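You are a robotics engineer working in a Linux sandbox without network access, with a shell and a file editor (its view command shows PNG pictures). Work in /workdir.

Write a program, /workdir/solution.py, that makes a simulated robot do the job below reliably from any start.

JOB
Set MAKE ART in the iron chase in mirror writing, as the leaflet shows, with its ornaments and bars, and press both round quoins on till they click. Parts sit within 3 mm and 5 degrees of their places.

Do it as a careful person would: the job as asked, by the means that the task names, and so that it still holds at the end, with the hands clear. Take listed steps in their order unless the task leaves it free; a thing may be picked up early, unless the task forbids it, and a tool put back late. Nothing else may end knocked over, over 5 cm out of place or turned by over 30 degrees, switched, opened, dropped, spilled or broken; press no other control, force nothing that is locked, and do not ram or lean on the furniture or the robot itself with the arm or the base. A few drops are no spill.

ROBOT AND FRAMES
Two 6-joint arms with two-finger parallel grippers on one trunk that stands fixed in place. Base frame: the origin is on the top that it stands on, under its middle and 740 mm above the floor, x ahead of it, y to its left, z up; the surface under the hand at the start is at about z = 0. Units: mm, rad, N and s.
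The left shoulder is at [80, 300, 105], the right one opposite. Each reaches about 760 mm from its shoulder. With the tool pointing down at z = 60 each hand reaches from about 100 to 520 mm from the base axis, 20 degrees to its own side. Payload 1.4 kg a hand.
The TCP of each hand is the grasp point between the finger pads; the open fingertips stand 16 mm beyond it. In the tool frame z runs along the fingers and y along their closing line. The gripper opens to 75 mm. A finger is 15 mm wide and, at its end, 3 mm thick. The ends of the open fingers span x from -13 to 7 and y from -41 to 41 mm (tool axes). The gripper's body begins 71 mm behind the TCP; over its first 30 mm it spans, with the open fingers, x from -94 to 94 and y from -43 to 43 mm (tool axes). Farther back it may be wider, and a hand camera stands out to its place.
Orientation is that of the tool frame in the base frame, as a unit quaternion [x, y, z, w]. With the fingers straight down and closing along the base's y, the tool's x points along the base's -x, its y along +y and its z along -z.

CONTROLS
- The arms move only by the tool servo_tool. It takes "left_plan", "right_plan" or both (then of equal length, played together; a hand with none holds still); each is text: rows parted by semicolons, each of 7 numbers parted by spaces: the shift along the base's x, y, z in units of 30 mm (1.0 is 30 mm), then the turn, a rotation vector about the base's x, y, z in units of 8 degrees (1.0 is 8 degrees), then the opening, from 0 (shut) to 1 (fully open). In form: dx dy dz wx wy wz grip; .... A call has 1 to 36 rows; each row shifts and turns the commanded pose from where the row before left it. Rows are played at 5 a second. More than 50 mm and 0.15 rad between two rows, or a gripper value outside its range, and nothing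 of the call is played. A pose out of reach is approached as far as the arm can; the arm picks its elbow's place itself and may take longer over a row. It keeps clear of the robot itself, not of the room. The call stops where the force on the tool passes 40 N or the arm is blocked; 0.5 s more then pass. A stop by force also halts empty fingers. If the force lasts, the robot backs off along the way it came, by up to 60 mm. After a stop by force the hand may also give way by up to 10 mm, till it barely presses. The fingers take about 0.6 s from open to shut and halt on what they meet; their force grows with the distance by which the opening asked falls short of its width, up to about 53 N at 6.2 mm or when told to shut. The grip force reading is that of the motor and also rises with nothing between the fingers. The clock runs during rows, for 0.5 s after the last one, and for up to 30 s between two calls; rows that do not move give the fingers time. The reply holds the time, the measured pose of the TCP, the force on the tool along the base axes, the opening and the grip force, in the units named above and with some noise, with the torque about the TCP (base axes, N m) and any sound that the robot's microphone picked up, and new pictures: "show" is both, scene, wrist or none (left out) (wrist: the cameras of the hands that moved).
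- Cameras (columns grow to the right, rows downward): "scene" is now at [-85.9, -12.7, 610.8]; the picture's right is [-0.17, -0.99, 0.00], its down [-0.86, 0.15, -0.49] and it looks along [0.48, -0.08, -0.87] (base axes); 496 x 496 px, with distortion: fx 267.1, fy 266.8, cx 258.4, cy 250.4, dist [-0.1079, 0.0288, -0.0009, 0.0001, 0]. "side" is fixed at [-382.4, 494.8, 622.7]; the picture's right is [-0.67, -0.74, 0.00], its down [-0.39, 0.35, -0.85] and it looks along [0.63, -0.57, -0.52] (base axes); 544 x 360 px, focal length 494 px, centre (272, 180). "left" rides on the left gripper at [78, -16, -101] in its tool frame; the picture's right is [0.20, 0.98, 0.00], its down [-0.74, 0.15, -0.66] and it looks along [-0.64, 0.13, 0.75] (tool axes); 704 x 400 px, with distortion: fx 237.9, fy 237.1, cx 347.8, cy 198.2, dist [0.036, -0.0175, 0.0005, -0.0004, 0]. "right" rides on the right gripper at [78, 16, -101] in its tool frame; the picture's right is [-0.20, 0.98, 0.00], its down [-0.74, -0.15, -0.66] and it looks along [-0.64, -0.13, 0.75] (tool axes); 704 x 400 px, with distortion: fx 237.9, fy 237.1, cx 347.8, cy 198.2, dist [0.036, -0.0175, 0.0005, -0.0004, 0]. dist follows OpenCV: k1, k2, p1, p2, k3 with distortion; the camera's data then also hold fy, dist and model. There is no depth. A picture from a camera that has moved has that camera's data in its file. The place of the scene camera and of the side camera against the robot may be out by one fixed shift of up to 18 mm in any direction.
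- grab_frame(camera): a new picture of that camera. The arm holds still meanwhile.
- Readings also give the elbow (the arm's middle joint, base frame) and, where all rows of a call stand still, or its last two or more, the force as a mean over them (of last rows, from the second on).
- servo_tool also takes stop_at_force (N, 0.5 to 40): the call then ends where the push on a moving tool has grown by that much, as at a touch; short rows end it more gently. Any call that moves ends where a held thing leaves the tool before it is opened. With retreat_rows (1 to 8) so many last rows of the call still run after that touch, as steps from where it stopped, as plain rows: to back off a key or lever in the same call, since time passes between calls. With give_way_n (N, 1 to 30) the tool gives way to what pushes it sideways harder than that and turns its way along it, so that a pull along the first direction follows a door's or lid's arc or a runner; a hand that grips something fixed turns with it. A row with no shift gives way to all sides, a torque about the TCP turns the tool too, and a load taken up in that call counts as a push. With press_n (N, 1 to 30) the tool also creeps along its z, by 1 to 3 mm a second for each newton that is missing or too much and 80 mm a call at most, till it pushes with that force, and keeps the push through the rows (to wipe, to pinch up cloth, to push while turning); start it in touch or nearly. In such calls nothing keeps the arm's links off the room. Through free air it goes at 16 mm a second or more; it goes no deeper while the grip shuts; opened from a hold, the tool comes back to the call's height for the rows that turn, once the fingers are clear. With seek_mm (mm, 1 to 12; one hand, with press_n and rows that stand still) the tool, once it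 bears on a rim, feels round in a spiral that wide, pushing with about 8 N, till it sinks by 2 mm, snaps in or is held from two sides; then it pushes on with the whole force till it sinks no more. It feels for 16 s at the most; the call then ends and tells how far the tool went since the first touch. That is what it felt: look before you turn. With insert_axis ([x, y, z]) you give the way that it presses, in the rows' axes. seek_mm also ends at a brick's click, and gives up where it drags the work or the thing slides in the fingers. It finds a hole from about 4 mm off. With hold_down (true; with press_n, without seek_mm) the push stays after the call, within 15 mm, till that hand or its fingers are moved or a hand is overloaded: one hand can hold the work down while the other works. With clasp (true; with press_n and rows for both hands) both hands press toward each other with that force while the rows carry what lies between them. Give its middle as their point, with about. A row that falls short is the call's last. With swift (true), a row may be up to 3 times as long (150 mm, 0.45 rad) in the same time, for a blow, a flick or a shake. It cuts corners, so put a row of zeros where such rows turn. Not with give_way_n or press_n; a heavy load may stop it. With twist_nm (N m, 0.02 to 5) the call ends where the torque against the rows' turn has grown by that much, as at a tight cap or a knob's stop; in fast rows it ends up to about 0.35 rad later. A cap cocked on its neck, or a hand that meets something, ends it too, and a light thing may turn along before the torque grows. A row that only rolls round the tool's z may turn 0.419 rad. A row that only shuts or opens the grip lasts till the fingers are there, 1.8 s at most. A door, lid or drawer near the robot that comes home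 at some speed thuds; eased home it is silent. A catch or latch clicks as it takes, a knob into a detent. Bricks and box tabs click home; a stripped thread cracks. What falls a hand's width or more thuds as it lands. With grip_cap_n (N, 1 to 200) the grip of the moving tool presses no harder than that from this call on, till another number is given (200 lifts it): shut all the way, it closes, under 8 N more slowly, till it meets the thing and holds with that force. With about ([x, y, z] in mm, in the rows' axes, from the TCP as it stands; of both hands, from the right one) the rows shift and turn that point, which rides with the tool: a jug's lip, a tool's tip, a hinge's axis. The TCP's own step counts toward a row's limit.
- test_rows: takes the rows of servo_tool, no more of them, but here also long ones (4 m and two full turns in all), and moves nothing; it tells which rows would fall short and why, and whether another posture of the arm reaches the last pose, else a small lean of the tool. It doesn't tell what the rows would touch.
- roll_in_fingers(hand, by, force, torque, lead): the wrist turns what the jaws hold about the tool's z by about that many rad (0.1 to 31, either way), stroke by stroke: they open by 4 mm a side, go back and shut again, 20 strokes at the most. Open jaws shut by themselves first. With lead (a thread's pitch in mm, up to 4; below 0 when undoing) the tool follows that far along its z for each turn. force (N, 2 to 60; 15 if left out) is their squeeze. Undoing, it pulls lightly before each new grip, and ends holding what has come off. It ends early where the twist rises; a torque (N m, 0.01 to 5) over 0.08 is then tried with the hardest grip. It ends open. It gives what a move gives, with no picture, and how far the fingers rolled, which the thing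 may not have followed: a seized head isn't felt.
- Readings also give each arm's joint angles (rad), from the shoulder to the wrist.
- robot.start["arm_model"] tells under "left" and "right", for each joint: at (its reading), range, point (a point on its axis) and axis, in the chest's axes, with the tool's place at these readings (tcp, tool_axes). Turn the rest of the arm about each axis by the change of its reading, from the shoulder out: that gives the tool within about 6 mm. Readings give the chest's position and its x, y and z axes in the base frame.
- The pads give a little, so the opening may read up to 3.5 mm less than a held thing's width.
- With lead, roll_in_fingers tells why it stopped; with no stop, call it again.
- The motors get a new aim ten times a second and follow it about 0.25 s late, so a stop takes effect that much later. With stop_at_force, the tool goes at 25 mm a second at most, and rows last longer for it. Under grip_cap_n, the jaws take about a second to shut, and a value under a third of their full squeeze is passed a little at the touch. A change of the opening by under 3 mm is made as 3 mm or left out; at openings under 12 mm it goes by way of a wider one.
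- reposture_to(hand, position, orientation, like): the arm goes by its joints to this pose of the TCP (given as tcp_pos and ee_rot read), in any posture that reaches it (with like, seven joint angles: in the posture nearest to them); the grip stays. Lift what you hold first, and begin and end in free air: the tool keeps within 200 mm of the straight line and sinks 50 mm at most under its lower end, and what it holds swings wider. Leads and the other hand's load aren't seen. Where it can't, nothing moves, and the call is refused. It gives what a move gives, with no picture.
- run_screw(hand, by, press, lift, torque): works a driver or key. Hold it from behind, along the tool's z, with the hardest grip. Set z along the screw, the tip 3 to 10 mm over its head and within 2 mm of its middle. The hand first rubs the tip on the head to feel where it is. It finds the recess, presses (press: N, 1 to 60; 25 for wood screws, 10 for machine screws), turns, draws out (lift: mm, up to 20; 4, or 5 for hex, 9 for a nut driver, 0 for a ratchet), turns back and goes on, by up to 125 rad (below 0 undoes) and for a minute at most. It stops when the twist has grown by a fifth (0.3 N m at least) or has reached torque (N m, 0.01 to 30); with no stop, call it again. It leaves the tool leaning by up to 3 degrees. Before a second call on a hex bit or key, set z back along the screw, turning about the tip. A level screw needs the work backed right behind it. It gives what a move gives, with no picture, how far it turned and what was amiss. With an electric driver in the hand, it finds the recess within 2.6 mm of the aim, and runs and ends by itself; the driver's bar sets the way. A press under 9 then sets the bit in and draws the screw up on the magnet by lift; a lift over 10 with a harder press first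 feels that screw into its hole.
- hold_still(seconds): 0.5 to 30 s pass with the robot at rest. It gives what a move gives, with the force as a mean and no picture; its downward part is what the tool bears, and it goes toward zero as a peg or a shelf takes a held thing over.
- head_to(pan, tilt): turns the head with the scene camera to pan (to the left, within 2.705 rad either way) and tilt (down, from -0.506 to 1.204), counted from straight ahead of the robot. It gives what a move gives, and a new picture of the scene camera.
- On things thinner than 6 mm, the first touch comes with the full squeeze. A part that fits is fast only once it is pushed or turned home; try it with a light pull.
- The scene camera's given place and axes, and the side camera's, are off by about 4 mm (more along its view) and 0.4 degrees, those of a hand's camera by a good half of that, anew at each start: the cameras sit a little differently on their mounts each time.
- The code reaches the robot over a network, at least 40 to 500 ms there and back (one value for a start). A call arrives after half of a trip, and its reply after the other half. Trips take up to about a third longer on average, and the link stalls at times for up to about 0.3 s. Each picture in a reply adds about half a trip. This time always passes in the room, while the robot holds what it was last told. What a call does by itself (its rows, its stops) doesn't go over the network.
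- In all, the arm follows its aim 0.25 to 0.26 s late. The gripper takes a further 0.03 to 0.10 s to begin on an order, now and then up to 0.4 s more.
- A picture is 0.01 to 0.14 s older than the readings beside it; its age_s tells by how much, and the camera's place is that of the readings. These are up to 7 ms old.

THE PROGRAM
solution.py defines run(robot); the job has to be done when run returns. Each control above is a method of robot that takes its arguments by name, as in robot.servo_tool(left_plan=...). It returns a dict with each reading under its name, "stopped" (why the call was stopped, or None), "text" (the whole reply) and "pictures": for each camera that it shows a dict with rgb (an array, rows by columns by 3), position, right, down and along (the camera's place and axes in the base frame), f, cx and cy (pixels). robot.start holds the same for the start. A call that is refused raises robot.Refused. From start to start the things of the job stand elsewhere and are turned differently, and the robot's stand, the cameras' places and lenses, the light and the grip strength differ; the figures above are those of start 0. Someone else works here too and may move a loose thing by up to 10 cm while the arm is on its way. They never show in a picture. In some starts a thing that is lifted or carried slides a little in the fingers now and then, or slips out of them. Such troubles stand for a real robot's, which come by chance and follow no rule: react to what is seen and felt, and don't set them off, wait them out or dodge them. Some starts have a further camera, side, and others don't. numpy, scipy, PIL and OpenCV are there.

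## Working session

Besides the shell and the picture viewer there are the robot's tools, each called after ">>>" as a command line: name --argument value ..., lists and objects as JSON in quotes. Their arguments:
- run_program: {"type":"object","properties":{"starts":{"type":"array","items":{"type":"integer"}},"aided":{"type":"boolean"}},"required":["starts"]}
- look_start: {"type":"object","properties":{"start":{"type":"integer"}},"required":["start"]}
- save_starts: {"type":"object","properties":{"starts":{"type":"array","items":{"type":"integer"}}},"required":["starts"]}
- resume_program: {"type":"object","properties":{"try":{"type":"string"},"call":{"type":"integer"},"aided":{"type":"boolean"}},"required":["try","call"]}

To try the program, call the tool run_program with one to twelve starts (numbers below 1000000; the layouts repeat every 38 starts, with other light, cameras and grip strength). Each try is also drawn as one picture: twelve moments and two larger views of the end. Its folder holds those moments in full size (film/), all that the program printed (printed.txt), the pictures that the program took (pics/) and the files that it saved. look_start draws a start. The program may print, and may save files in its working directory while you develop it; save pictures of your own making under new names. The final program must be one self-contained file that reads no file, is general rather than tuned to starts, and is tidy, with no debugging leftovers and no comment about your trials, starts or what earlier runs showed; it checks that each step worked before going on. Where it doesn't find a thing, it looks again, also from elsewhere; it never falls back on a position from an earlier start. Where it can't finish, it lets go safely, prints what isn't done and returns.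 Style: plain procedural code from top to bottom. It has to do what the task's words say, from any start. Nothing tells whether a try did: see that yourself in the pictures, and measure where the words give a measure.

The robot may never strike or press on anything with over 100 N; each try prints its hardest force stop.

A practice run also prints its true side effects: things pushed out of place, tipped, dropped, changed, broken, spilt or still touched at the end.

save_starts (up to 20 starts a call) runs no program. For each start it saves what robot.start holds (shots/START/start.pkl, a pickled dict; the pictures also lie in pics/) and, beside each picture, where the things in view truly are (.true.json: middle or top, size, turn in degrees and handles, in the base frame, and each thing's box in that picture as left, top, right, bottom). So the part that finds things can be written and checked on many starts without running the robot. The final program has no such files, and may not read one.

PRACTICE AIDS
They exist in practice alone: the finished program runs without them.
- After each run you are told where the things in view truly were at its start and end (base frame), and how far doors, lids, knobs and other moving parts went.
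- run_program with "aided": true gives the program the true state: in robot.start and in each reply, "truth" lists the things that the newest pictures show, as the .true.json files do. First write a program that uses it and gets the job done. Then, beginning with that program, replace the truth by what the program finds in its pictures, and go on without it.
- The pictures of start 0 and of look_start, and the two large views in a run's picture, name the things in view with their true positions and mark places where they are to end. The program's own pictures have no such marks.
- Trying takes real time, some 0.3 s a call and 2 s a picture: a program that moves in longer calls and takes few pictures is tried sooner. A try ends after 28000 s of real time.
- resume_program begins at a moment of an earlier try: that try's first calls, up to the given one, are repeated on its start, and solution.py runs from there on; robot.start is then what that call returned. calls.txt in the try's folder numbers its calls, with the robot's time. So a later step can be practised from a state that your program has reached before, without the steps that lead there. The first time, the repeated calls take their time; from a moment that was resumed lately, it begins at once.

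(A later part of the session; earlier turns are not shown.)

```bash
cd /workdir; ls runs/048_start2042; ls runs/048_start2042/pics | wc -l; ls runs/048_start2042/pics | tail -60 | tr '\n' ' '; wc -l runs/048_start2042/calls.txt; sed -n 1,5p runs/048_start2042/calls.txt | cut -c1-200; cat src/87_quoin.py; cat src/80_plan.py
```

```text
calls.txt
film
film.png
pics
printed.txt
solution.py
446
905_right.json 905_right.png 910_right.json 910_right.png 912_right.json 912_right.png 914_right.json 914_right.png 917_right.json 917_right.png 921_right.json 921_right.png 926_right.json 926_right.png 929_right.json 929_right.png 931_right.json 931_right.png 933_right.json 933_right.png 936_right.json 936_right.png 941_right.json 941_right.png 944_right.json 944_right.png 949_right.json 949_right.png 952_right.json 952_right.png 956_right.json 956_right.png 964_right.json 964_right.png 966_right.json 966_right.png 968_right.json 968_right.png 970_right.json 970_right.png 973_right.json 973_right.png 977_scene.json 977_scene.png 978_scene.json 978_scene.png 979_scene.json 979_scene.png 983_left.json 983_left.png 986_left.json 986_left.png 989_left.json 989_left.png 992_left.json 992_left.png 995_left.json 995_left.png 998_left.json 998_left.png 986 runs/048_start2042/calls.txt
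1 0.7 s test_rows
2 0.7 s test_rows
3 4.1 s servo_tool
4 5.4 s servo_tool
5 5.5 s grab_frame
# ---------------------------------------------------------------- locking the form

# Where a quoin is aimed, try by try: toward its bar and along it.
AIMS = ((-.5, 0), (-.5, 0), (-1.3, 0), (-.5, 0), (-.5, 1.3), (-.5, -1.3), (.5, 0), (-.5, 0), (-2, 1.5), (-2, -1.5),
        (-.5, 0), (-.5, 0))
ENTRY = PIN_TOP - FLOOR - 2   # how high over its seat a quoin begins to take the pin


def line_up(job, arm, over):
    """Holds a quoin so that a turn of the shoulder alone takes it to a pose in the chase."""
    settle(job, arm, above(arm, aim_at(job, arm, over), 11), 3., 3.)
    for _ in range(4):
        slacken(job, arm)
        goal = aim_at(job, arm, over)
        for turns in range(4):
            here = true_joints(job, arm)
            if turns == 3 or np.abs(fine_joints(arm.hand, here, goal) - here)[WRIST[:2]].max() < .003:
                break
            creep(job, arm, goal, WRIST, ease_off=False)
        if turns == 0:
            break
    return goal


def press_held(job, arm, seat):
    """Presses the held quoin down harder and harder while it is seen to be on its pin.
    Tells whether it is, and where it lies from its seat along the chase's axes."""
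    for force, height in ((8, ENTRY), (26, ENTRY - 2.5), (33, ENTRY - 2.5)):
        aim_at(job, arm, seat)
        off = (inv(job.chase) @ tool_pose(job, arm) @ arm.load.in_hand - seat)[:3, 3]
        trace('say', job, 'quoin', force, off)  #D
        if not job.clicked and (off[2] > height or np.linalg.norm(off[:2]) > 4):
            return False, off
        if not job.clicked:
            bear(job, arm, arm.load.in_hand[:3, 3], (0, 0, -force))
        if job.clicked:
            break
    return True, off


def set_quoin(job, arm, seat):
    """Lowers a quoin, now here and now there, till it goes onto its pin, and presses it on."""
    part, job.clicked, drift = arm.load, False, np.zeros(2)
    bar, to_bar = ('side bar', np.eye(2)) if seat[0, 3] < -50 else ('long bar', np.eye(2)[::-1])
    go_over(job, arm, job.chase @ seat @ inv(part.in_hand))
    for aim in AIMS @ to_bar:
        trace('say', job, 'peck', aim, drift)  #D
        goal = line_up(job, arm, shift(*(aim - drift), ENTRY) @ seat)
        creep(job, arm, raised(goal, -ENTRY - 3), SHOULDER)
        on_pin, off = press_held(job, arm, seat)
        if on_pin:
            let_go(job, arm, part.width + 10)
            part.seat, part.done = seat, job.clicked
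            return
        drift = np.clip(drift + .5 * np.clip(off[:2] - aim, -3, 3), -3, 3)
        creep(job, arm, raised(goal, 11), SHOULDER)
    beside = max((other for other in job.parts if other.kind == bar and other.done), key=lambda other: other.place)
    beside.done, beside.pushes = False, [LENGTHWISE[bar]]
    arm.troubles.append(ik(arm.hand, goal))
    raise Setback('the quoin does not go onto its pin')


def press_quoin(job, part):
    """Presses with the shut fingers on top of a quoin that hasn't clicked yet."""
    measure(job, part)
    if np.linalg.norm(offset_of(part)[0]) > 4:
        unseat(job, part)
    job.clicked, part.seat = False, seat_of(part.place)
    top = apply(job.chase @ part.seat, (0, 0, SIZE['quoin'][2]))
    ways = [(3 * lean ** 2 + .1 * (arm.hand != job.hand) + strain(job, arm, [pose])[0], arm, pose)
            for arm in job.arms.values() for lean in (0, .2, .4, -.2) for yaw in np.arange(12) * np.pi / 6
            for pose in [tool(top, yaw, lean) @ shift(-2, 0, -16)]]
    for _, arm, pose in sorted(ways, key=lambda way: way[0])[:20]:
        rise(job, use(job, arm.hand))
        arm.asked = 0.
        if can_work_at(job, arm, pose, 45):
            break
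    over = inv(job.chase) @ pose
    arm.troubles.append(ik(arm.hand, pose))
    go_over(job, arm, pose, 20)
    keep_chase(job, look(job, arm))
    settle(job, arm, above(arm, job.chase @ over, 12), 1.5)
    creep(job, arm, job.chase @ raised(over, -4))
    for force in (33, 45):
        if not job.clicked:
            bear(job, arm, (2, 0, 16), (0, 0, -force))
    rise(job, arm)
    part.done = job.clicked
    if not part.done:
        raise Setback('the quoin does not click')


# ---------------------------------------------------------------- choosing grips

HOVER = 34.   # how far over a grip or a place the hand stops to look
TIP_HEIGHT = {'long bar': 3.5, 'side bar': 3.5, 'quoin': 8.}   # of the fingertips over a part's underside; blocks: 7
SHUT = finger_points(0)
LEANS = (0, 8, 16, 24, 32, 40, -10, -20, -30, -38)   # the hand's tilt, in degrees
QUARTER_TURNS = ((48, -38), (40, -38), (48, -30), (-38, 48), (-38, 40), (-30, 48))


def grips_for(kind, leans=LEANS, sides=(0,)):
    """Ways to hold a part with the hand tilted by those degrees. pose is the tool's pose in the part's frame."""
    grips, count = [], 16 if kind == 'quoin' else 4 if kind in GLYPHS else 2
    for yaw, lean, side in product(np.arange(count) * 2 * np.pi / count, np.radians(leans), np.radians(sides)):
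        length, width = SIZE[kind][:2] if abs(np.cos(yaw)) > .5 else SIZE[kind][1::-1]
        places = (0, -22, 22, -34, 34, -46, 46) if length > 50 else (0,)
        if kind in GLYPHS and abs(lean) > .5:
            places = (0, np.sign(lean) * (8 - length / 2), np.sign(lean) * (4 - length / 2))
        for along in places:
            pose = flat(0, 0, yaw) @ tool((along, 0, 0), 0, lean, side) @ shift(1.5, 0, -8)
            pose = raised(pose, TIP_HEIGHT.get(kind, 7.) - apply(pose, SHUT)[:, 2].min())
            pose = raised(pose, max(0, 2.5 - apply(pose, finger_points(width + 14))[:, 2].min()) if side else 0)
            cost = (lean / .3) ** 2 * (1 if lean > 0 else 2) + (3.5 * along / length) ** 2 + (side / .1) ** 2
            grips.append(Record(pose=pose, width=width, cost=cost))
    return grips


def toppled_grips(kind, lie, leans):
    """Ways to hold a part that lies so, with the hand tilted by a first angle where it takes the part and by a
    second where it lays it down. laid is the part's pose then; only grips that turn it toward upright count."""
    grips, count = [], 16 if kind == 'quoin' and lie[2, 2] < -.7 else 4
    for yaw, (first, second) in product(np.arange(count) * 2 * np.pi / count, np.radians(leans)):
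        laid = lie if first == second else grounded(kind, rot([0, first - second, 0]) @ rot([0, 0, -yaw]) @ lie[:3, :3])
        pose = inv(lie) @ tool(middle_of(kind, lie), yaw, first) @ shift(1.5, 0, -8)
        for T in (lie, laid):
            pose = inv(T) @ raised(T @ pose, max(0, 3.5 - apply(T @ pose, SHUT)[:, 2].min()))
        cost = (first / .5) ** 2 if first == second else 5 * (np.pi / 2 - abs(first - second)) + (first < 0)
        if first == second or laid[2, 2] > lie[2, 2] + .5:
            grips.append(Record(pose=pose, width=SIZE[kind][np.abs(pose[:3, 1]).argmax()], laid=laid,
                                cost=cost + middle_of(kind, laid)[2] / 10))
    return grips


def turns_of(kind):
    """The turns about the upright that leave a part as it was."""
    count = 16 if kind == 'quoin' else 2 if kind in HALF_TURN_ALIKE else 1
    return [flat(0, 0, 2 * np.pi * k / count) for k in range(count)]


def strain(job, arm, poses):
    """A cost for working at each pose: nothing with room in all joints and all round and far from earlier
    trouble, and infinite out of reach."""
    poses, offsets = np.array(poses), job.belief[arm.slots]
    joints, hovering = ik(arm.hand, poses), raised(poses, HOVER)
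    room = np.minimum(joint_room(joints - offsets), joint_room(ik(arm.hand, hovering) - offsets))
    hovering[:, :2, 3] += 16 * np.c_[np.cos(joints[:, 0]), np.sin(joints[:, 0])]
    leeway, foot = np.minimum(room, joint_room(ik(arm.hand, hovering) - offsets)), foot_room(arm.hand, poses)
    wrist = wrist_room(job, arm.hand, poses)
    cost = sum(weight * np.maximum(0, 1 - share) ** 2
               for weight, share in ((3, leeway / .3), (10, foot / 18), (10, wrist / 40)))
    for q in arm.troubles:
        apart = ((joints - q) ** 2).sum(1)
        cost += 6 * np.exp(-apart / .06) + 6 * np.exp(-apart / .0002)
    return np.where((room > .05) & (foot > -20) & (wrist > 8), cost, np.inf)


def can_work_at(job, arm, goal, force=3., stir=6.):
    """Whether the hand has a route to a pose, and the robot lets it stir there and bear down with a force."""
    q = ik(arm.hand, goal)
    around = [ik(arm.hand, shift(*(stir * np.array(way))) @ goal)
              for way in ((1, 0, -.8), (0, 1, -.8), (-1, 0, -.8), (0, -1, -.8))]
    pressing = q + lead_for(arm.hand, q, (0, 0, 0), (0, 0, -force))
    if find_route(job, arm, raised(goal, HOVER), [q, *around, pressing]) is None:
        trace('say', job, 'CANNOT work at', arm.hand, goal[:3, 3], q)  #D
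        arm.troubles.append(q)
        return False
    return True


def room_on_way_down(pose, balls, boxes):
    return clearance([raised(pose, up) for up in (0, 6, 14, HOVER)], balls, boxes)


def opening_for(job, arm, part, grip, pose):
    """The widest useful opening with which the hand gets down to a part at that pose, or None."""
    goal = pose @ grip.pose
    boxes = obstacles(job, arm, goal[:3, 3], part)
    for extra, need in ((20, 6), (14, 4), (9, 2), (6, 1)):
        balls = hand_balls(arm.hand, grip.width + extra)
        if lowest(goal, balls[balls[:, 3] > 0]) > 6 and room_on_way_down(goal, balls, boxes) > need:
            return grip.width + extra
    return None


def drop_for(job, arm, part, in_hand, width, seat):
    """Where to set a part down, short of its seat, so that it and the fingers have room. Gives seat and room."""
    goal = job.chase @ seat @ inv(in_hand)
    boxes, hand = obstacles(job, arm, goal[:3, 3], part), hand_balls(arm.hand, width + 3)
    if part.kind == 'quoin':
        return seat, room_on_way_down(goal, hand, boxes)
    balls = np.vstack([hand, part_balls(part.kind, in_hand)])
    boxes = [b for b in boxes if clearance([goal], balls, [b]) < 25]
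    gaps = [(9.5, 11, 12.5) if axis == LENGTHWISE.get(part.kind) else (4, 5.5, 7, 8.5, 10, 12, 15) for axis in (0, 1)]
    offsets = np.array([(-x, -y, 0) for x in gaps[0] for y in gaps[1]])
    points = apply(goal, balls[:, :3]) + (offsets @ job.chase[:3, :3].T)[:, None]
    rooms = np.minimum(*[(distances(points + (0, 0, up), boxes) - balls[:, 3]).min(1) for up in (0, 9)])
    best = np.argmax(np.minimum(rooms, 4.5) + offsets.sum(1) / 10)
    return shift(*offsets[best]) @ seat, rooms[best]


def ways_to_pick(job, part, grips):
    """Those of the grips with which the arms can take a part from where it lies, cheapest first."""
    ways, pose = [], pose_of(job, part)
    for arm in job.arms.values():
        for number, cost in enumerate(strain(job, arm, [pose @ grip.pose for grip in grips])):
            grip = grips[number]
            opening = opening_for(job, arm, part, grip, pose) if cost < np.inf else None
            if opening:
                ways.append(Record(arm=arm, grip=grip, number=number, opening=opening, seat=None, spot=None,
                                   cost=cost + grip.cost + (20 - opening + grip.width) ** 2 / 60
                                   + .3 * (arm.hand != job.hand)))
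    return sorted(ways, key=lambda way: way.cost)


def ways_to_set(job, part, seat):
    """The grips with which the arms can set a part in its seat, cheapest first."""
    ways, grips, rooms = [], grips_for(part.kind), {}
    for arm in job.arms.values():
        for turn in turns_of(part.kind):
            for number, cost in enumerate(strain(job, arm, [job.chase @ seat @ turn @ grip.pose for grip in grips])):
                grip = grips[number]
                key = arm.hand, np.rint(100 * turn @ grip.pose).astype(int).tobytes()
                if cost < np.inf and key not in rooms:
                    rooms[key] = drop_for(job, arm, part, inv(grip.pose), grip.width, seat @ turn)[1]
                if cost < np.inf and rooms[key] > 1:
                    ways.append(Record(arm=arm, grip=grip, number=number, seat=seat @ turn,
                                       cost=cost + max(0, 3 - rooms[key])))
    return sorted(ways, key=lambda way: way.cost + way.grip.cost)


def free_spots(job, part, lie):
    """Poses on the table with room round them for a part that lies so."""
    clear = cv2.erode(table_top(job).astype(np.uint8), np.ones((15, 15), np.uint8)) > 0
    points = GROUND[::3, ::3][(clear & job.bare)[::3, ::3]]
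    points = points[(points[:, 0] > 100) & (points[:, 0] < 500) & (np.abs(points[:, 1]) < 480)]
    spots = np.array([flat(x, y, yaw) for x, y, _ in points for yaw in np.arange(12) * np.pi / 6]).reshape(-1, 4, 4)
    along = np.array([(k * (SIZE[part.kind][0] - 14) / 4, 0, 5, 1) for k in range(-2, 3)])
    points = np.einsum('pij,nj->pni', spots, along)[..., :3]
    return spots[distances(points, obstacles(job, without=part) + job.tins).min(1) > 48] @ lie


def roomy(job, arm, part, goal, width):
    """Whether the hand has ample room to lay a part down at a pose of the tool, and to open there."""
    balls = np.vstack([hand_balls(arm.hand, width + extra) for extra in (0, 20)])
    boxes = obstacles(job, arm, goal[:3, 3], part)
    return lowest(goal, balls[balls[:, 3] > 0]) > 6 and room_on_way_down(goal, balls, boxes) > 8


def plan_relay(job, part, picks, sets, lie=np.eye(4)):
    """The cheapest way to lay a part on the table so that a second grip takes it further, or None."""
    spots = free_spots(job, part, lie)
    if not (len(spots) and picks and sets):
        return None
    picks, sets = picks[:16], sets[:16]
    first = np.array([way.cost + strain(job, way.arm, spots @ way.grip.pose) for way in picks])
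    second = np.array([way.cost + way.grip.cost + strain(job, way.arm, spots @ way.grip.pose) for way in sets])
    carried = sum(np.linalg.norm(spots[:, :2, 3] - T[:2, 3], axis=1) for T in (pose_of(job, part), job.chase))
    costs = first.min(0) + second.min(0) + carried / 500
    for k in np.argsort(costs)[:min(200, np.isfinite(costs).sum())]:
        ways = picks[first[:, k].argmin()], sets[second[:, k].argmin()]
        if all(roomy(job, way.arm, part, spots[k] @ way.grip.pose, way.grip.width) for way in ways):
            return Record(**dict(vars(ways[0]), spot=spots[k], cost=costs[k] + 2.5))
    return None


def plan_righting(job, part):
    """The cheapest way to give a toppled part a quarter turn toward upright, or else to lay it where it can get one."""
    grips = toppled_grips(part.kind, lie_of(part), QUARTER_TURNS)
    plans = [plan_relay(job, part, [way], [way], way.grip.laid) for way in ways_to_pick(job, part, grips)[:4]]
    plans = list(filter(None, plans))
    if not plans or min(plan.cost for plan in plans) > 12 and not part.relayed:
        picks = ways_to_pick(job, part, toppled_grips(part.kind, lie_of(part), np.c_[LEANS, LEANS]))
        turning = [Record(arm=arm, grip=grip, cost=3.) for grip in grips for arm in job.arms.values()]
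        plans.append(plan_relay(job, part, picks, turning, lie_of(part)))
    return min(filter(None, plans), key=lambda plan: plan.cost, default=None)


def plan_for(job, part, seat):
    """The cheapest way to get a part to its seat, with one grip or by way of the table, or None.
    Grips that tilt far or sideways serve only to fetch a part that no other grip reaches."""
    if toppled(part):
        return plan_righting(job, part)
    picks, sets = ways_to_pick(job, part, grips_for(part.kind)), ways_to_set(job, part, seat)
    unlike = sets[::len(turns_of(part.kind))]
    if not picks:
        picks = ways_to_pick(job, part, grips_for(part.kind, (0, 16, 32, 40, 48), (0, -9, 9, -17, 17)))
        return plan_relay(job, part, picks, unlike)
    taking = {(way.arm.hand, way.number): way for way in picks}
    plans = [Record(**dict(vars(pick), seat=way.seat, cost=pick.cost + way.cost))
             for way in sets for pick in [taking.get((way.arm.hand, way.number))] if pick]
    if not plans or min(plan.cost for plan in plans) > 3.5 and not part.relayed:
        plans.append(plan_relay(job, part, picks, unlike))
    return min(filter(None, plans), key=lambda plan: plan.cost, default=None)


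def pushing_poses(part, axis):
    """Costs and poses of the shut fingers against a part, for a push along the chase's x (0) or y (1)."""
    way, size = np.eye(3)[axis], np.array(SIZE[part.kind], float)
    own = int(abs(part.seat[axis, 1]) > .7)
    inward = np.sign(part.seat[axis, own]) * np.eye(3)[own]
    top, broad, options = FLOOR + size[2], size[1 - own], []
    for yaw, cost in ((90, 0), (-90, 0), (180, .5), (120, 1), (-120, 1), (150, 1.5), (-150, 1.5), (65, 2), (-65, 2)):
        for lean in (0, .15, .3, .45, -.2):
            for side in (0, .15, -.15, .3, -.3):
                pose = tool((0, 0, 0), axis * np.pi / 2 + np.radians(yaw), lean, side)
                pose = raised(pose, top - 11 - apply(pose, SHUT)[:, 2].min())
                points = apply(pose, SHUT)
                front = (points @ way)[points[:, 2] < top + .5].max()
                tip = points[points[:, 2] < top - 8]
                if front - (tip @ way).max() > 3.5:
                    continue
                touch = tip.mean(0) * (1 - way) * (1, 1, 0) + front * way
                for along in (0, 17, -17, 27, -27) if broad > 50 else (0, 3, -3, 6, -6):
                    face = apply(part.seat, np.eye(3)[1 - own] * along - inward * size[own] / 2) * (1, 1, 0)
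                    options.append((cost + (lean / .25) ** 2 + (side / .15) ** 2 + 5 * abs(along) / broad,
                                    shift(*(face - touch)) @ pose))
    return options


def plan_push(job, part, axis, gap):
    """An arm, a pose of its fingers against a part, and how far behind that they can come down; or None."""
    way, options, ranked = np.eye(3)[axis], pushing_poses(part, axis), []
    for arm in job.arms.values():
        costs = sum(strain(job, arm, [job.chase @ shift(*(way * by)) @ pose for _, pose in options])
                    for by in (-5, gap + 6))
        around = hand_balls(arm.hand, 0), obstacles(job, arm, pose_of(job, part)[:3, 3], part)
        ranked += [(cost + more / 2 + 1.5 * (arm.hand != job.hand), arm, pose, around)
                   for (cost, pose), more in zip(options, costs) if more < np.inf]
    for back, need in ((5, 2.5), (3.5, 1.2), (2.5, .3)):
        for _, arm, pose, around in sorted(ranked, key=lambda option: option[0]):
            if clearance([job.chase @ shift(*(way * gap)) @ pose], *around) > .4 * need and \
                    room_on_way_down(job.chase @ shift(*(way * -back)) @ pose, *around) > need:
                return arm, pose, back
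    return None
```

View /workdir/runs/048_start2042/film.png

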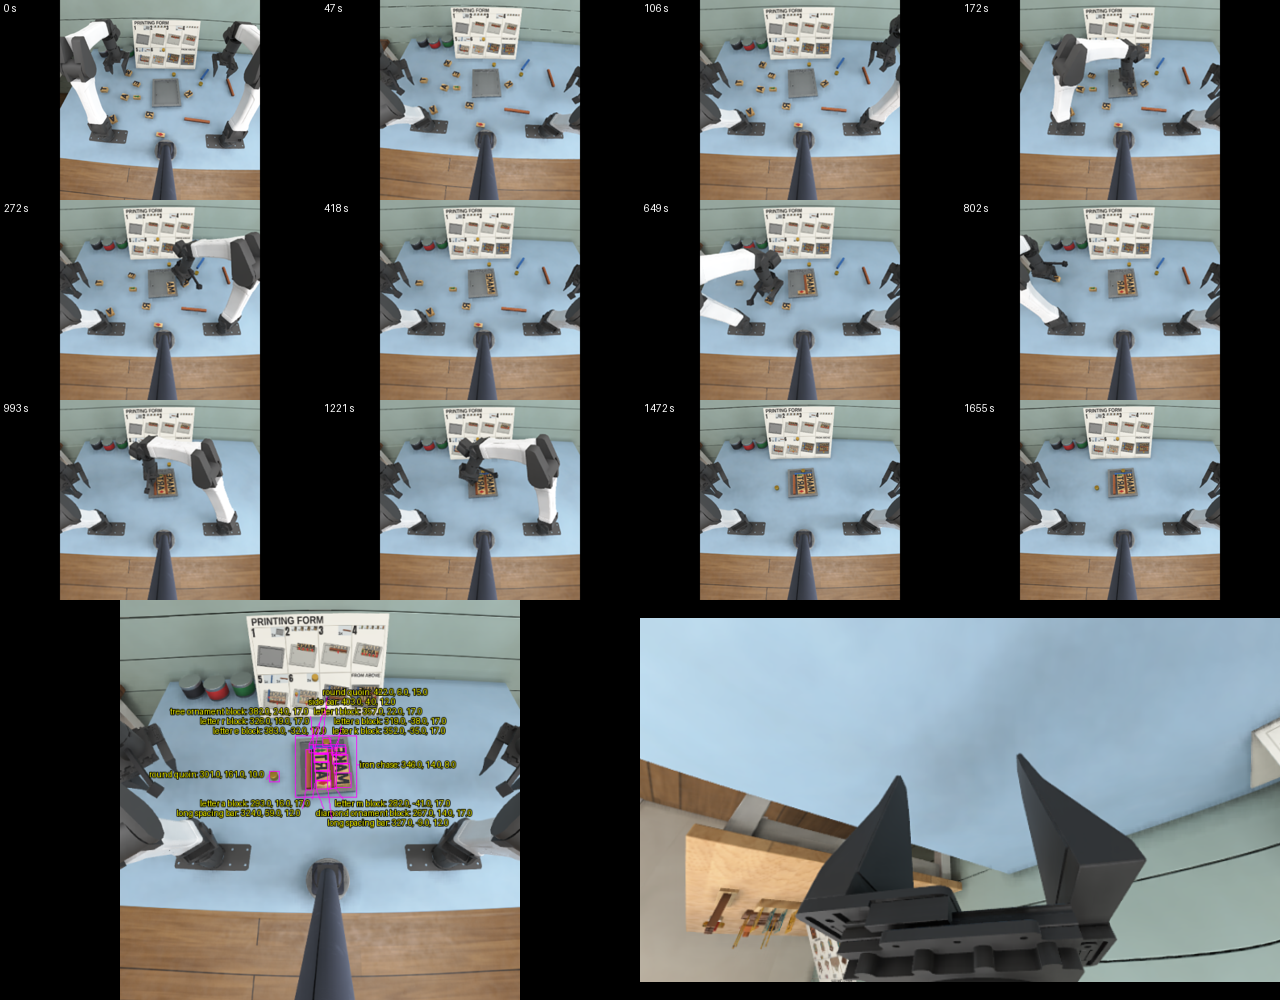

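```bash
cd /workdir; cat dev/sheet.py; ls runs/048_start2042/pics/*.png | sed 's/.*\///' | tr '\n' ' ' | cut -c1400-3300; cat runs/048_start2042/pics/905_right.json | head -30; awk '$2>900 && $2<1130' runs/048_start2042/calls.txt | tr '\n' ';' | cut -c1-3000
```

```text
import sys,glob,os,cv2,numpy as np
run=sys.argv[1]; F=sorted([f for f in glob.glob(f'/workdir/runs/{run}/pics/*.png')],key=lambda f:int(os.path.basename(f).split('_')[0]))
a,b,st=map(int,sys.argv[2:5]); crop=list(map(int,sys.argv[5].split(','))) if len(sys.argv)>5 else None
s=float(sys.argv[6]) if len(sys.argv)>6 else .5; cols=int(sys.argv[7]) if len(sys.argv)>7 else 4
G=[f for f in F if a<=int(os.path.basename(f).split('_')[0])<=b and 'scene' not in f and 'side' not in f][::st]
ims=[]
for f in G:
    im=cv2.imread(f)
    if crop: im=im[crop[1]:crop[3],crop[0]:crop[2]]
    im=cv2.resize(im,None,fx=s,fy=s,interpolation=cv2.INTER_CUBIC if s>1 else cv2.INTER_AREA)
    ims.append(cv2.putText(im,os.path.basename(f)[:-4],(3,14),0,.5,(0,0,255),1))
while len(ims)%cols: ims.append(ims[0]*0)
cv2.imwrite('/workdir/v/a.png',np.vstack([np.hstack(ims[i:i+cols]) for i in range(0,len(ims),cols)])); print(len(G))
5_right.png 529_right.png 539_right.png 549_left.png 556_left.png 559_left.png 561_left.png 570_left.png 573_left.png 584_left.png 588_left.png 595_left.png 598_left.png 600_left.png 609_left.png 611_left.png 620_left.png 630_right.png 638_right.png 640_right.png 642_right.png 649_right.png 651_right.png 659_right.png 663_right.png 671_right.png 674_right.png 680_right.png 683_right.png 685_right.png 694_right.png 701_left.png 709_left.png 711_left.png 721_left.png 731_right.png 739_right.png 741_right.png 745_right.png 750_right.png 753_right.png 756_right.png 758_right.png 761_right.png 763_right.png 769_right.png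 777_right.png 780_right.png 783_right.png 788_right.png 791_right.png 793_right.png 796_right.png 799_right.png 803_right.png 806_right.png 808_right.png 810_right.png 813_right.png 816_right.png 818_right.png 820_right.png 822_right.png 825_right.png 830_right.png 834_right.png 837_right.png 839_right.png 842_right.png 846_right.png 849_right.png 851_right.png 854_right.png 858_right.png 860_right.png 862_right.png 864_right.png 867_right.png 870_right.png 872_right.png 874_right.png 878_right.png 883_right.png 885_right.png 887_right.png 890_right.png 894_right.png 897_right.png 899_right.png 901_right.png 905_right.png 910_right.png 912_right.png 914_right.png 917_right.png 921_right.png 926_right.png 929_right.png 931_right.png 933_right.png 936_right.png 941_right.png 944_right.png 949_right.png 952_right.png 956_right.png 964_right.png 966_right.png 968_right.png 970_right.png 973_right.png 977_scene.png 978_scene.png 979_scene.png 983_left.png 986_left.png 989_left.png 992_left.png 995_left.png 998_left.png 
{"position": [329.8, -50.0, 112.4], "right": [-0.997, 0.026, 0.0727], "down": [0.0769, 0.4143, 0.9069], "along": [-0.0065, 0.9097, -0.4152], "f": 237.9, "cx": 347.8, "cy": 198.2, "fy": 237.1, "dist": [0.036, -0.0175, 0.0005, -0.0004, 0], "model": "radial", "age_s": 0.031}554 900.8 s servo_tool;555 901.5 s servo_tool;556 903.6 s servo_tool;557 904.3 s servo_tool;558 906.0 s servo_tool;559 908.2 s servo_tool;560 909.8 s servo_tool;561 911.9 s servo_tool;562 914.9 s servo_tool;563 916.2 s servo_tool;564 918.2 s servo_tool;565 920.1 s servo_tool;566 920.9 s servo_tool;567 923.8 s test_rows;568 923.9 s test_rows;569 929.6 s servo_tool;570 929.7 s test_rows;571 929.8 s test_rows;572 931.4 s servo_tool;573 931.5 s test_rows;574 931.5 s test_rows;575 934.9 s servo_tool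;576 935.6 s servo_tool;577 937.9 s servo_tool;578 940.0 s servo_tool;579 941.4 s servo_tool;580 942.7 s servo_tool;581 944.3 s servo_tool;582 946.6 s servo_tool;583 947.4 s servo_tool;584 952.7 s servo_tool;585 953.5 s servo_tool;586 955.2 s servo_tool;587 956.0 s servo_tool;588 957.5 s servo_tool;589 959.9 s servo_tool;590 961.5 s servo_tool;591 963.2 s servo_tool;592 965.4 s servo_tool;593 967.1 s servo_tool;594 967.9 s servo_tool;595 971.8 s servo_tool;596 972.5 s servo_tool;597 974.2 s servo_tool;598 976.2 s servo_tool;599 978.4 s servo_tool;600 981.3 s servo_tool;601 982.7 s servo_tool;602 984.8 s servo_tool;603 986.6 s servo_tool;604 987.3 s servo_tool;605 989.4 s servo_tool;606 993.0 s servo_tool;607 993.8 s servo_tool;608 995.5 s servo_tool;609 997.5 s servo_tool;610 999.2 s servo_tool;611 1002.2 s servo_tool;612 1003.5 s servo_tool;613 1005.7 s servo_tool;614 1007.4 s servo_tool;615 1008.2 s servo_tool;616 1012.4 s servo_tool;617 1016.5 s servo_tool;618 1017.2 s servo_tool;619 1019.2 s servo_tool;620 1020.5 s servo_tool;621 1022.7 s servo_tool;622 1024.3 s servo_tool;623 1026.6 s servo_tool;624 1027.4 s servo_tool;625 1029.2 s servo_tool;626 1035.6 s servo_tool;627 1036.4 s servo_tool;628 1038.1 s servo_tool;629 1038.9 s servo_tool;630 1040.4 s servo_tool;631 1041.8 s servo_tool;632 1044.2 s servo_tool;633 1045.7 s servo_tool;634 1047.5 s servo_tool;635 1049.6 s servo_tool;636 1051.4 s servo_tool;637 1052.1 s servo_tool;638 1052.6 s test_rows;639 1052.6 s test_rows;640 1058.8 s servo_tool;641 1058.9 s test_rows;642 1059.0 s test_rows;643 1064.1 s servo_tool;644 1064.9 s servo_tool;645 1066.5 s servo_tool;646 1068.7 s servo_tool;647 1070.8 s servo_tool;648 1073.8 s servo_tool;649 1075.4 s servo_tool;650 1077.5 s servo_tool;651 1079.3 s servo_tool;652 1080.0 s servo_tool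;653 1084.7 s servo_tool;654 1085.5 s servo_tool;655 1087.2 s servo_tool;656 1089.1 s servo_tool;657 1090.5 s servo_tool;658 1092.6 s servo_tool;659 1095.6 s servo_tool;660 1097.0 s servo_tool;661 1099.1 s servo_tool;662 1100.9 s servo_tool;663 1101.6 s servo_tool;664 1104.7 s test_rows;665 1104.8 s test_rows;666 1110.7 s servo_tool;667 1110.8 s test_rows;668 1110.9 s test_rows;669 1112.5 s servo_tool;670 1112.6 s test_rows;671 1112.6 s test_rows;672 1116.8 s servo_tool;673 1117.6 s servo_tool;674 1119.3 s servo_tool;675 1121.4 s servo_tool;676 1122.8 s servo_tool;677 1124.2 s servo_tool;678 1125.6 s servo_tool;679 1127.1 s servo_tool;680 1129.5 s servo_tool;
```

```bash
cd /workdir; python3 dev/sheet.py 048_start2042 584 745 1 130,0,580,260 .8 4
```

```text
30
```

View /workdir/v/a.png

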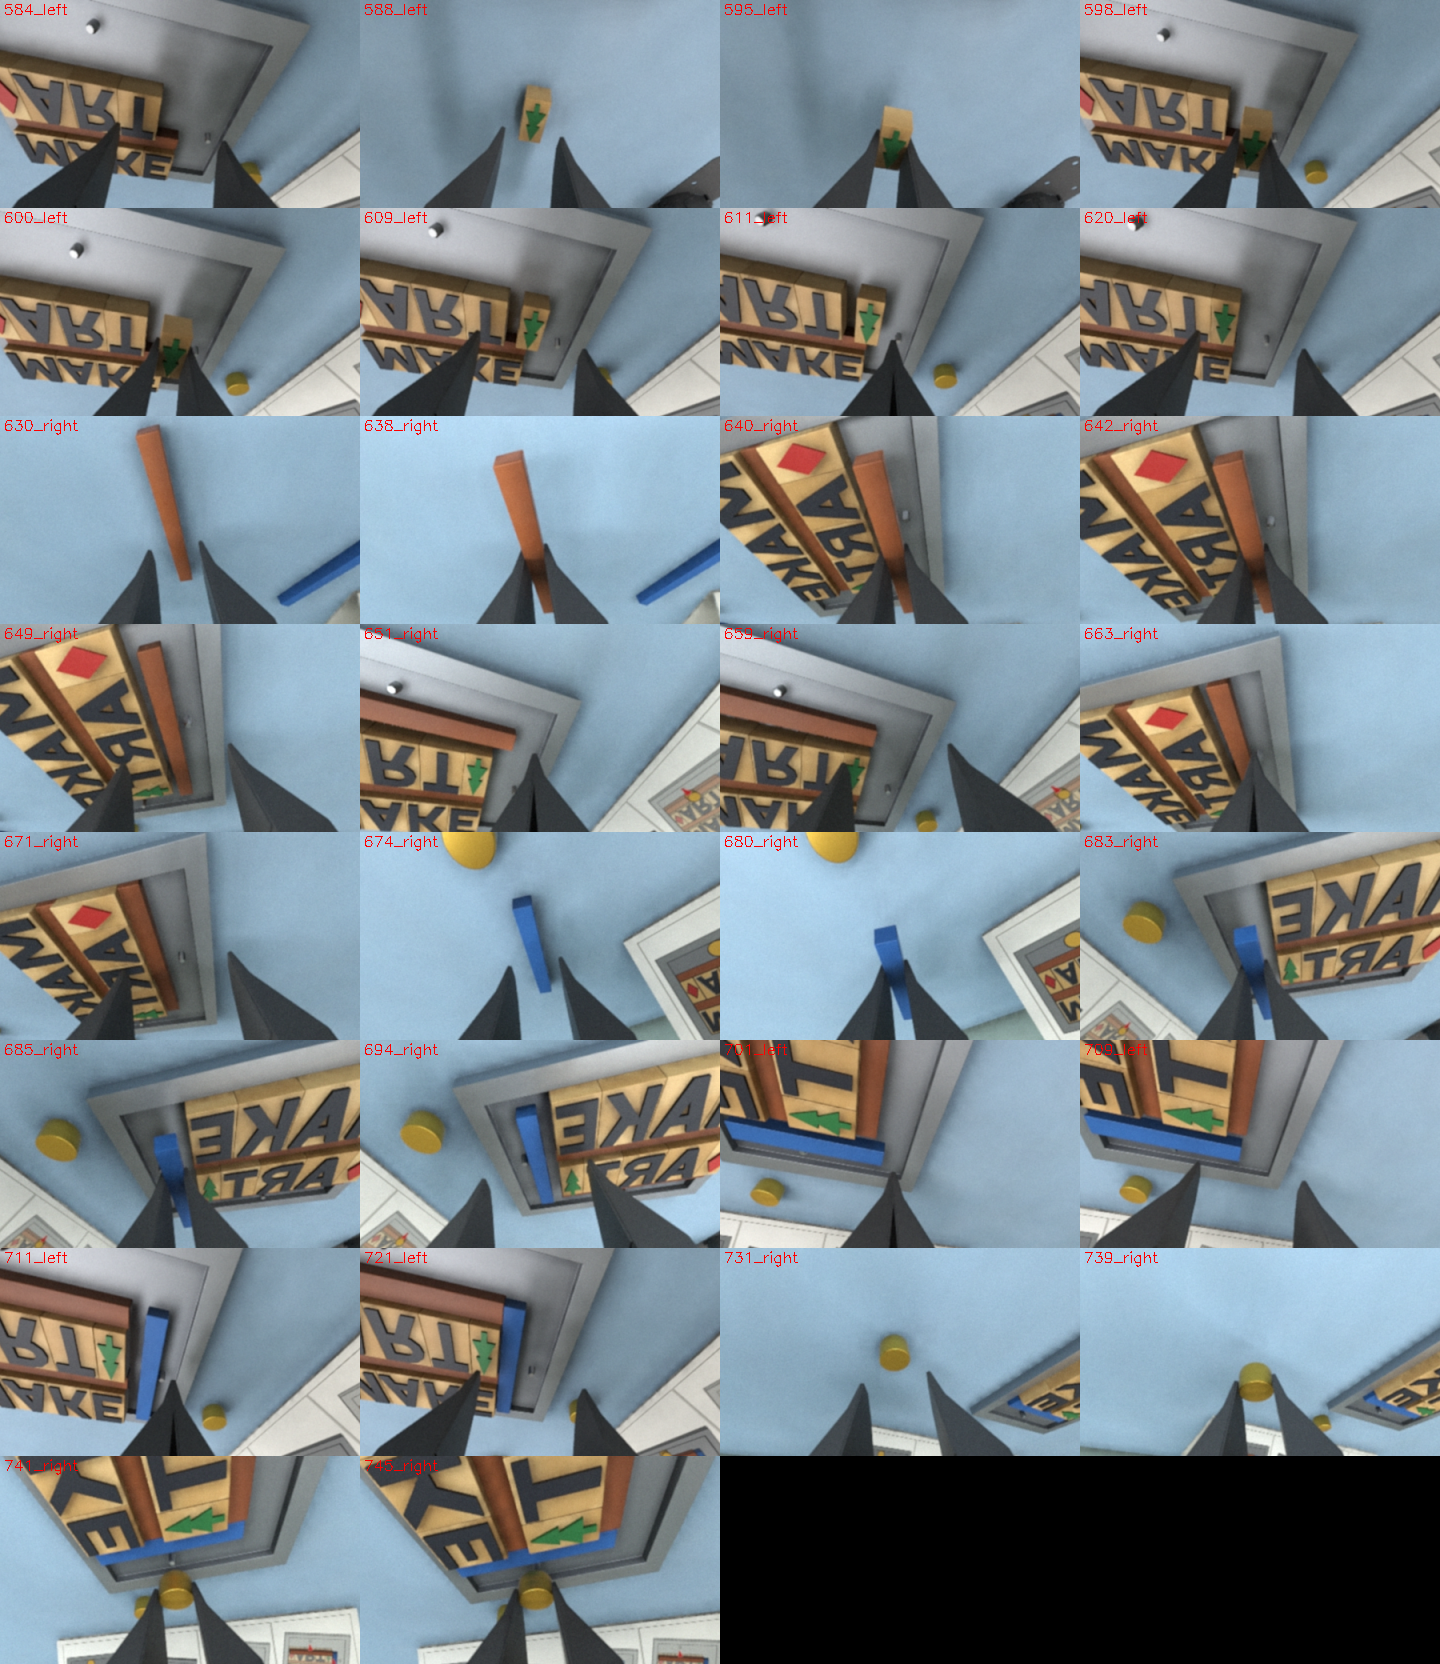

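```bash
cd /workdir; python3 dev/sheet.py 048_start2042 769 842 1 200,20,500,260 1.1 5
```

```text
24
```

View /workdir/v/a.png

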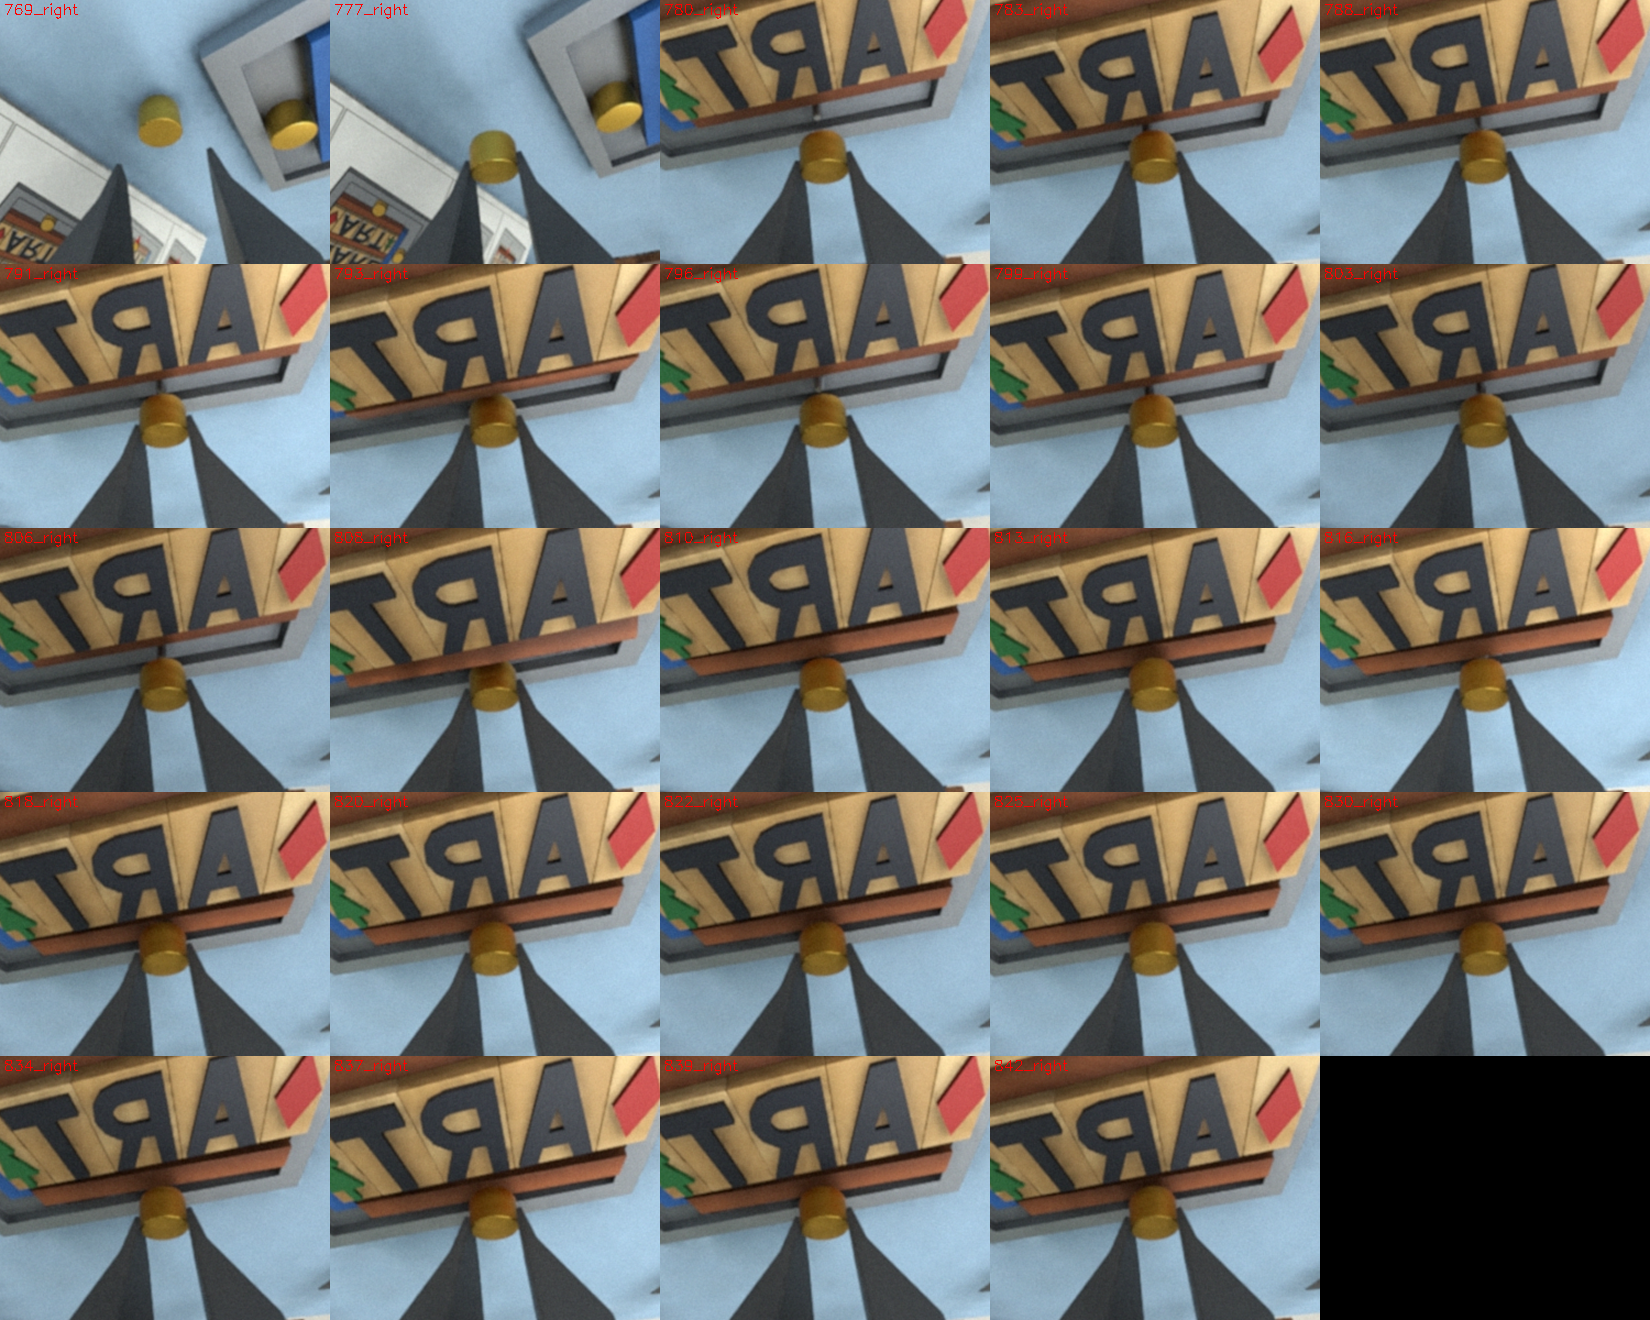

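```bash
cd /workdir; python3 dev/sheet.py 048_start2042 941 998 1 0,0,704,400 .6 4; tail -75 runs/048_start2042/calls.txt | tr '\n' ';'
```

```text
16
912 1460.2 s test_rows;913 1466.9 s servo_tool;914 1468.4 s head_to;915 1470.5 s head_to;916 1472.0 s head_to;917 1472.3 s test_rows;918 1472.3 s test_rows;919 1476.1 s servo_tool;920 1476.8 s servo_tool;921 1482.7 s servo_tool;922 1484.5 s servo_tool;923 1485.2 s servo_tool;924 1491.0 s servo_tool;925 1492.8 s servo_tool;926 1493.6 s servo_tool;927 1499.2 s servo_tool;928 1501.0 s servo_tool;929 1501.7 s servo_tool;930 1507.3 s servo_tool;931 1509.1 s servo_tool;932 1509.9 s servo_tool;933 1515.4 s servo_tool;934 1517.2 s servo_tool;935 1517.9 s servo_tool;936 1523.5 s servo_tool;937 1525.3 s servo_tool;938 1526.1 s servo_tool;939 1531.5 s servo_tool;940 1533.3 s servo_tool;941 1534.0 s servo_tool;942 1539.5 s servo_tool;943 1541.3 s servo_tool;944 1542.0 s servo_tool;945 1547.8 s servo_tool;946 1549.6 s servo_tool;947 1550.3 s servo_tool;948 1555.8 s servo_tool;949 1557.6 s servo_tool;950 1558.4 s servo_tool;951 1564.0 s servo_tool;952 1565.8 s servo_tool;953 1566.6 s servo_tool;954 1572.2 s servo_tool;955 1574.0 s servo_tool;956 1574.7 s servo_tool;957 1580.5 s servo_tool;958 1582.2 s servo_tool;959 1583.0 s servo_tool;960 1588.5 s servo_tool;961 1590.3 s servo_tool;962 1591.0 s servo_tool;963 1596.2 s servo_tool;964 1598.0 s servo_tool;965 1598.8 s servo_tool;966 1604.2 s servo_tool;967 1606.0 s servo_tool;968 1606.8 s servo_tool;969 1612.3 s servo_tool;970 1614.1 s servo_tool;971 1614.8 s servo_tool;972 1620.5 s servo_tool;973 1622.3 s servo_tool;974 1623.0 s servo_tool;975 1628.5 s servo_tool;976 1630.3 s servo_tool;977 1631.1 s servo_tool;978 1636.4 s servo_tool;979 1638.2 s servo_tool;980 1639.0 s servo_tool;981 1644.5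 s servo_tool;982 1646.3 s servo_tool;983 1647.1 s servo_tool;984 1651.1 s test_rows;985 1651.1 s test_rows;986 1654.9 s servo_tool;
```

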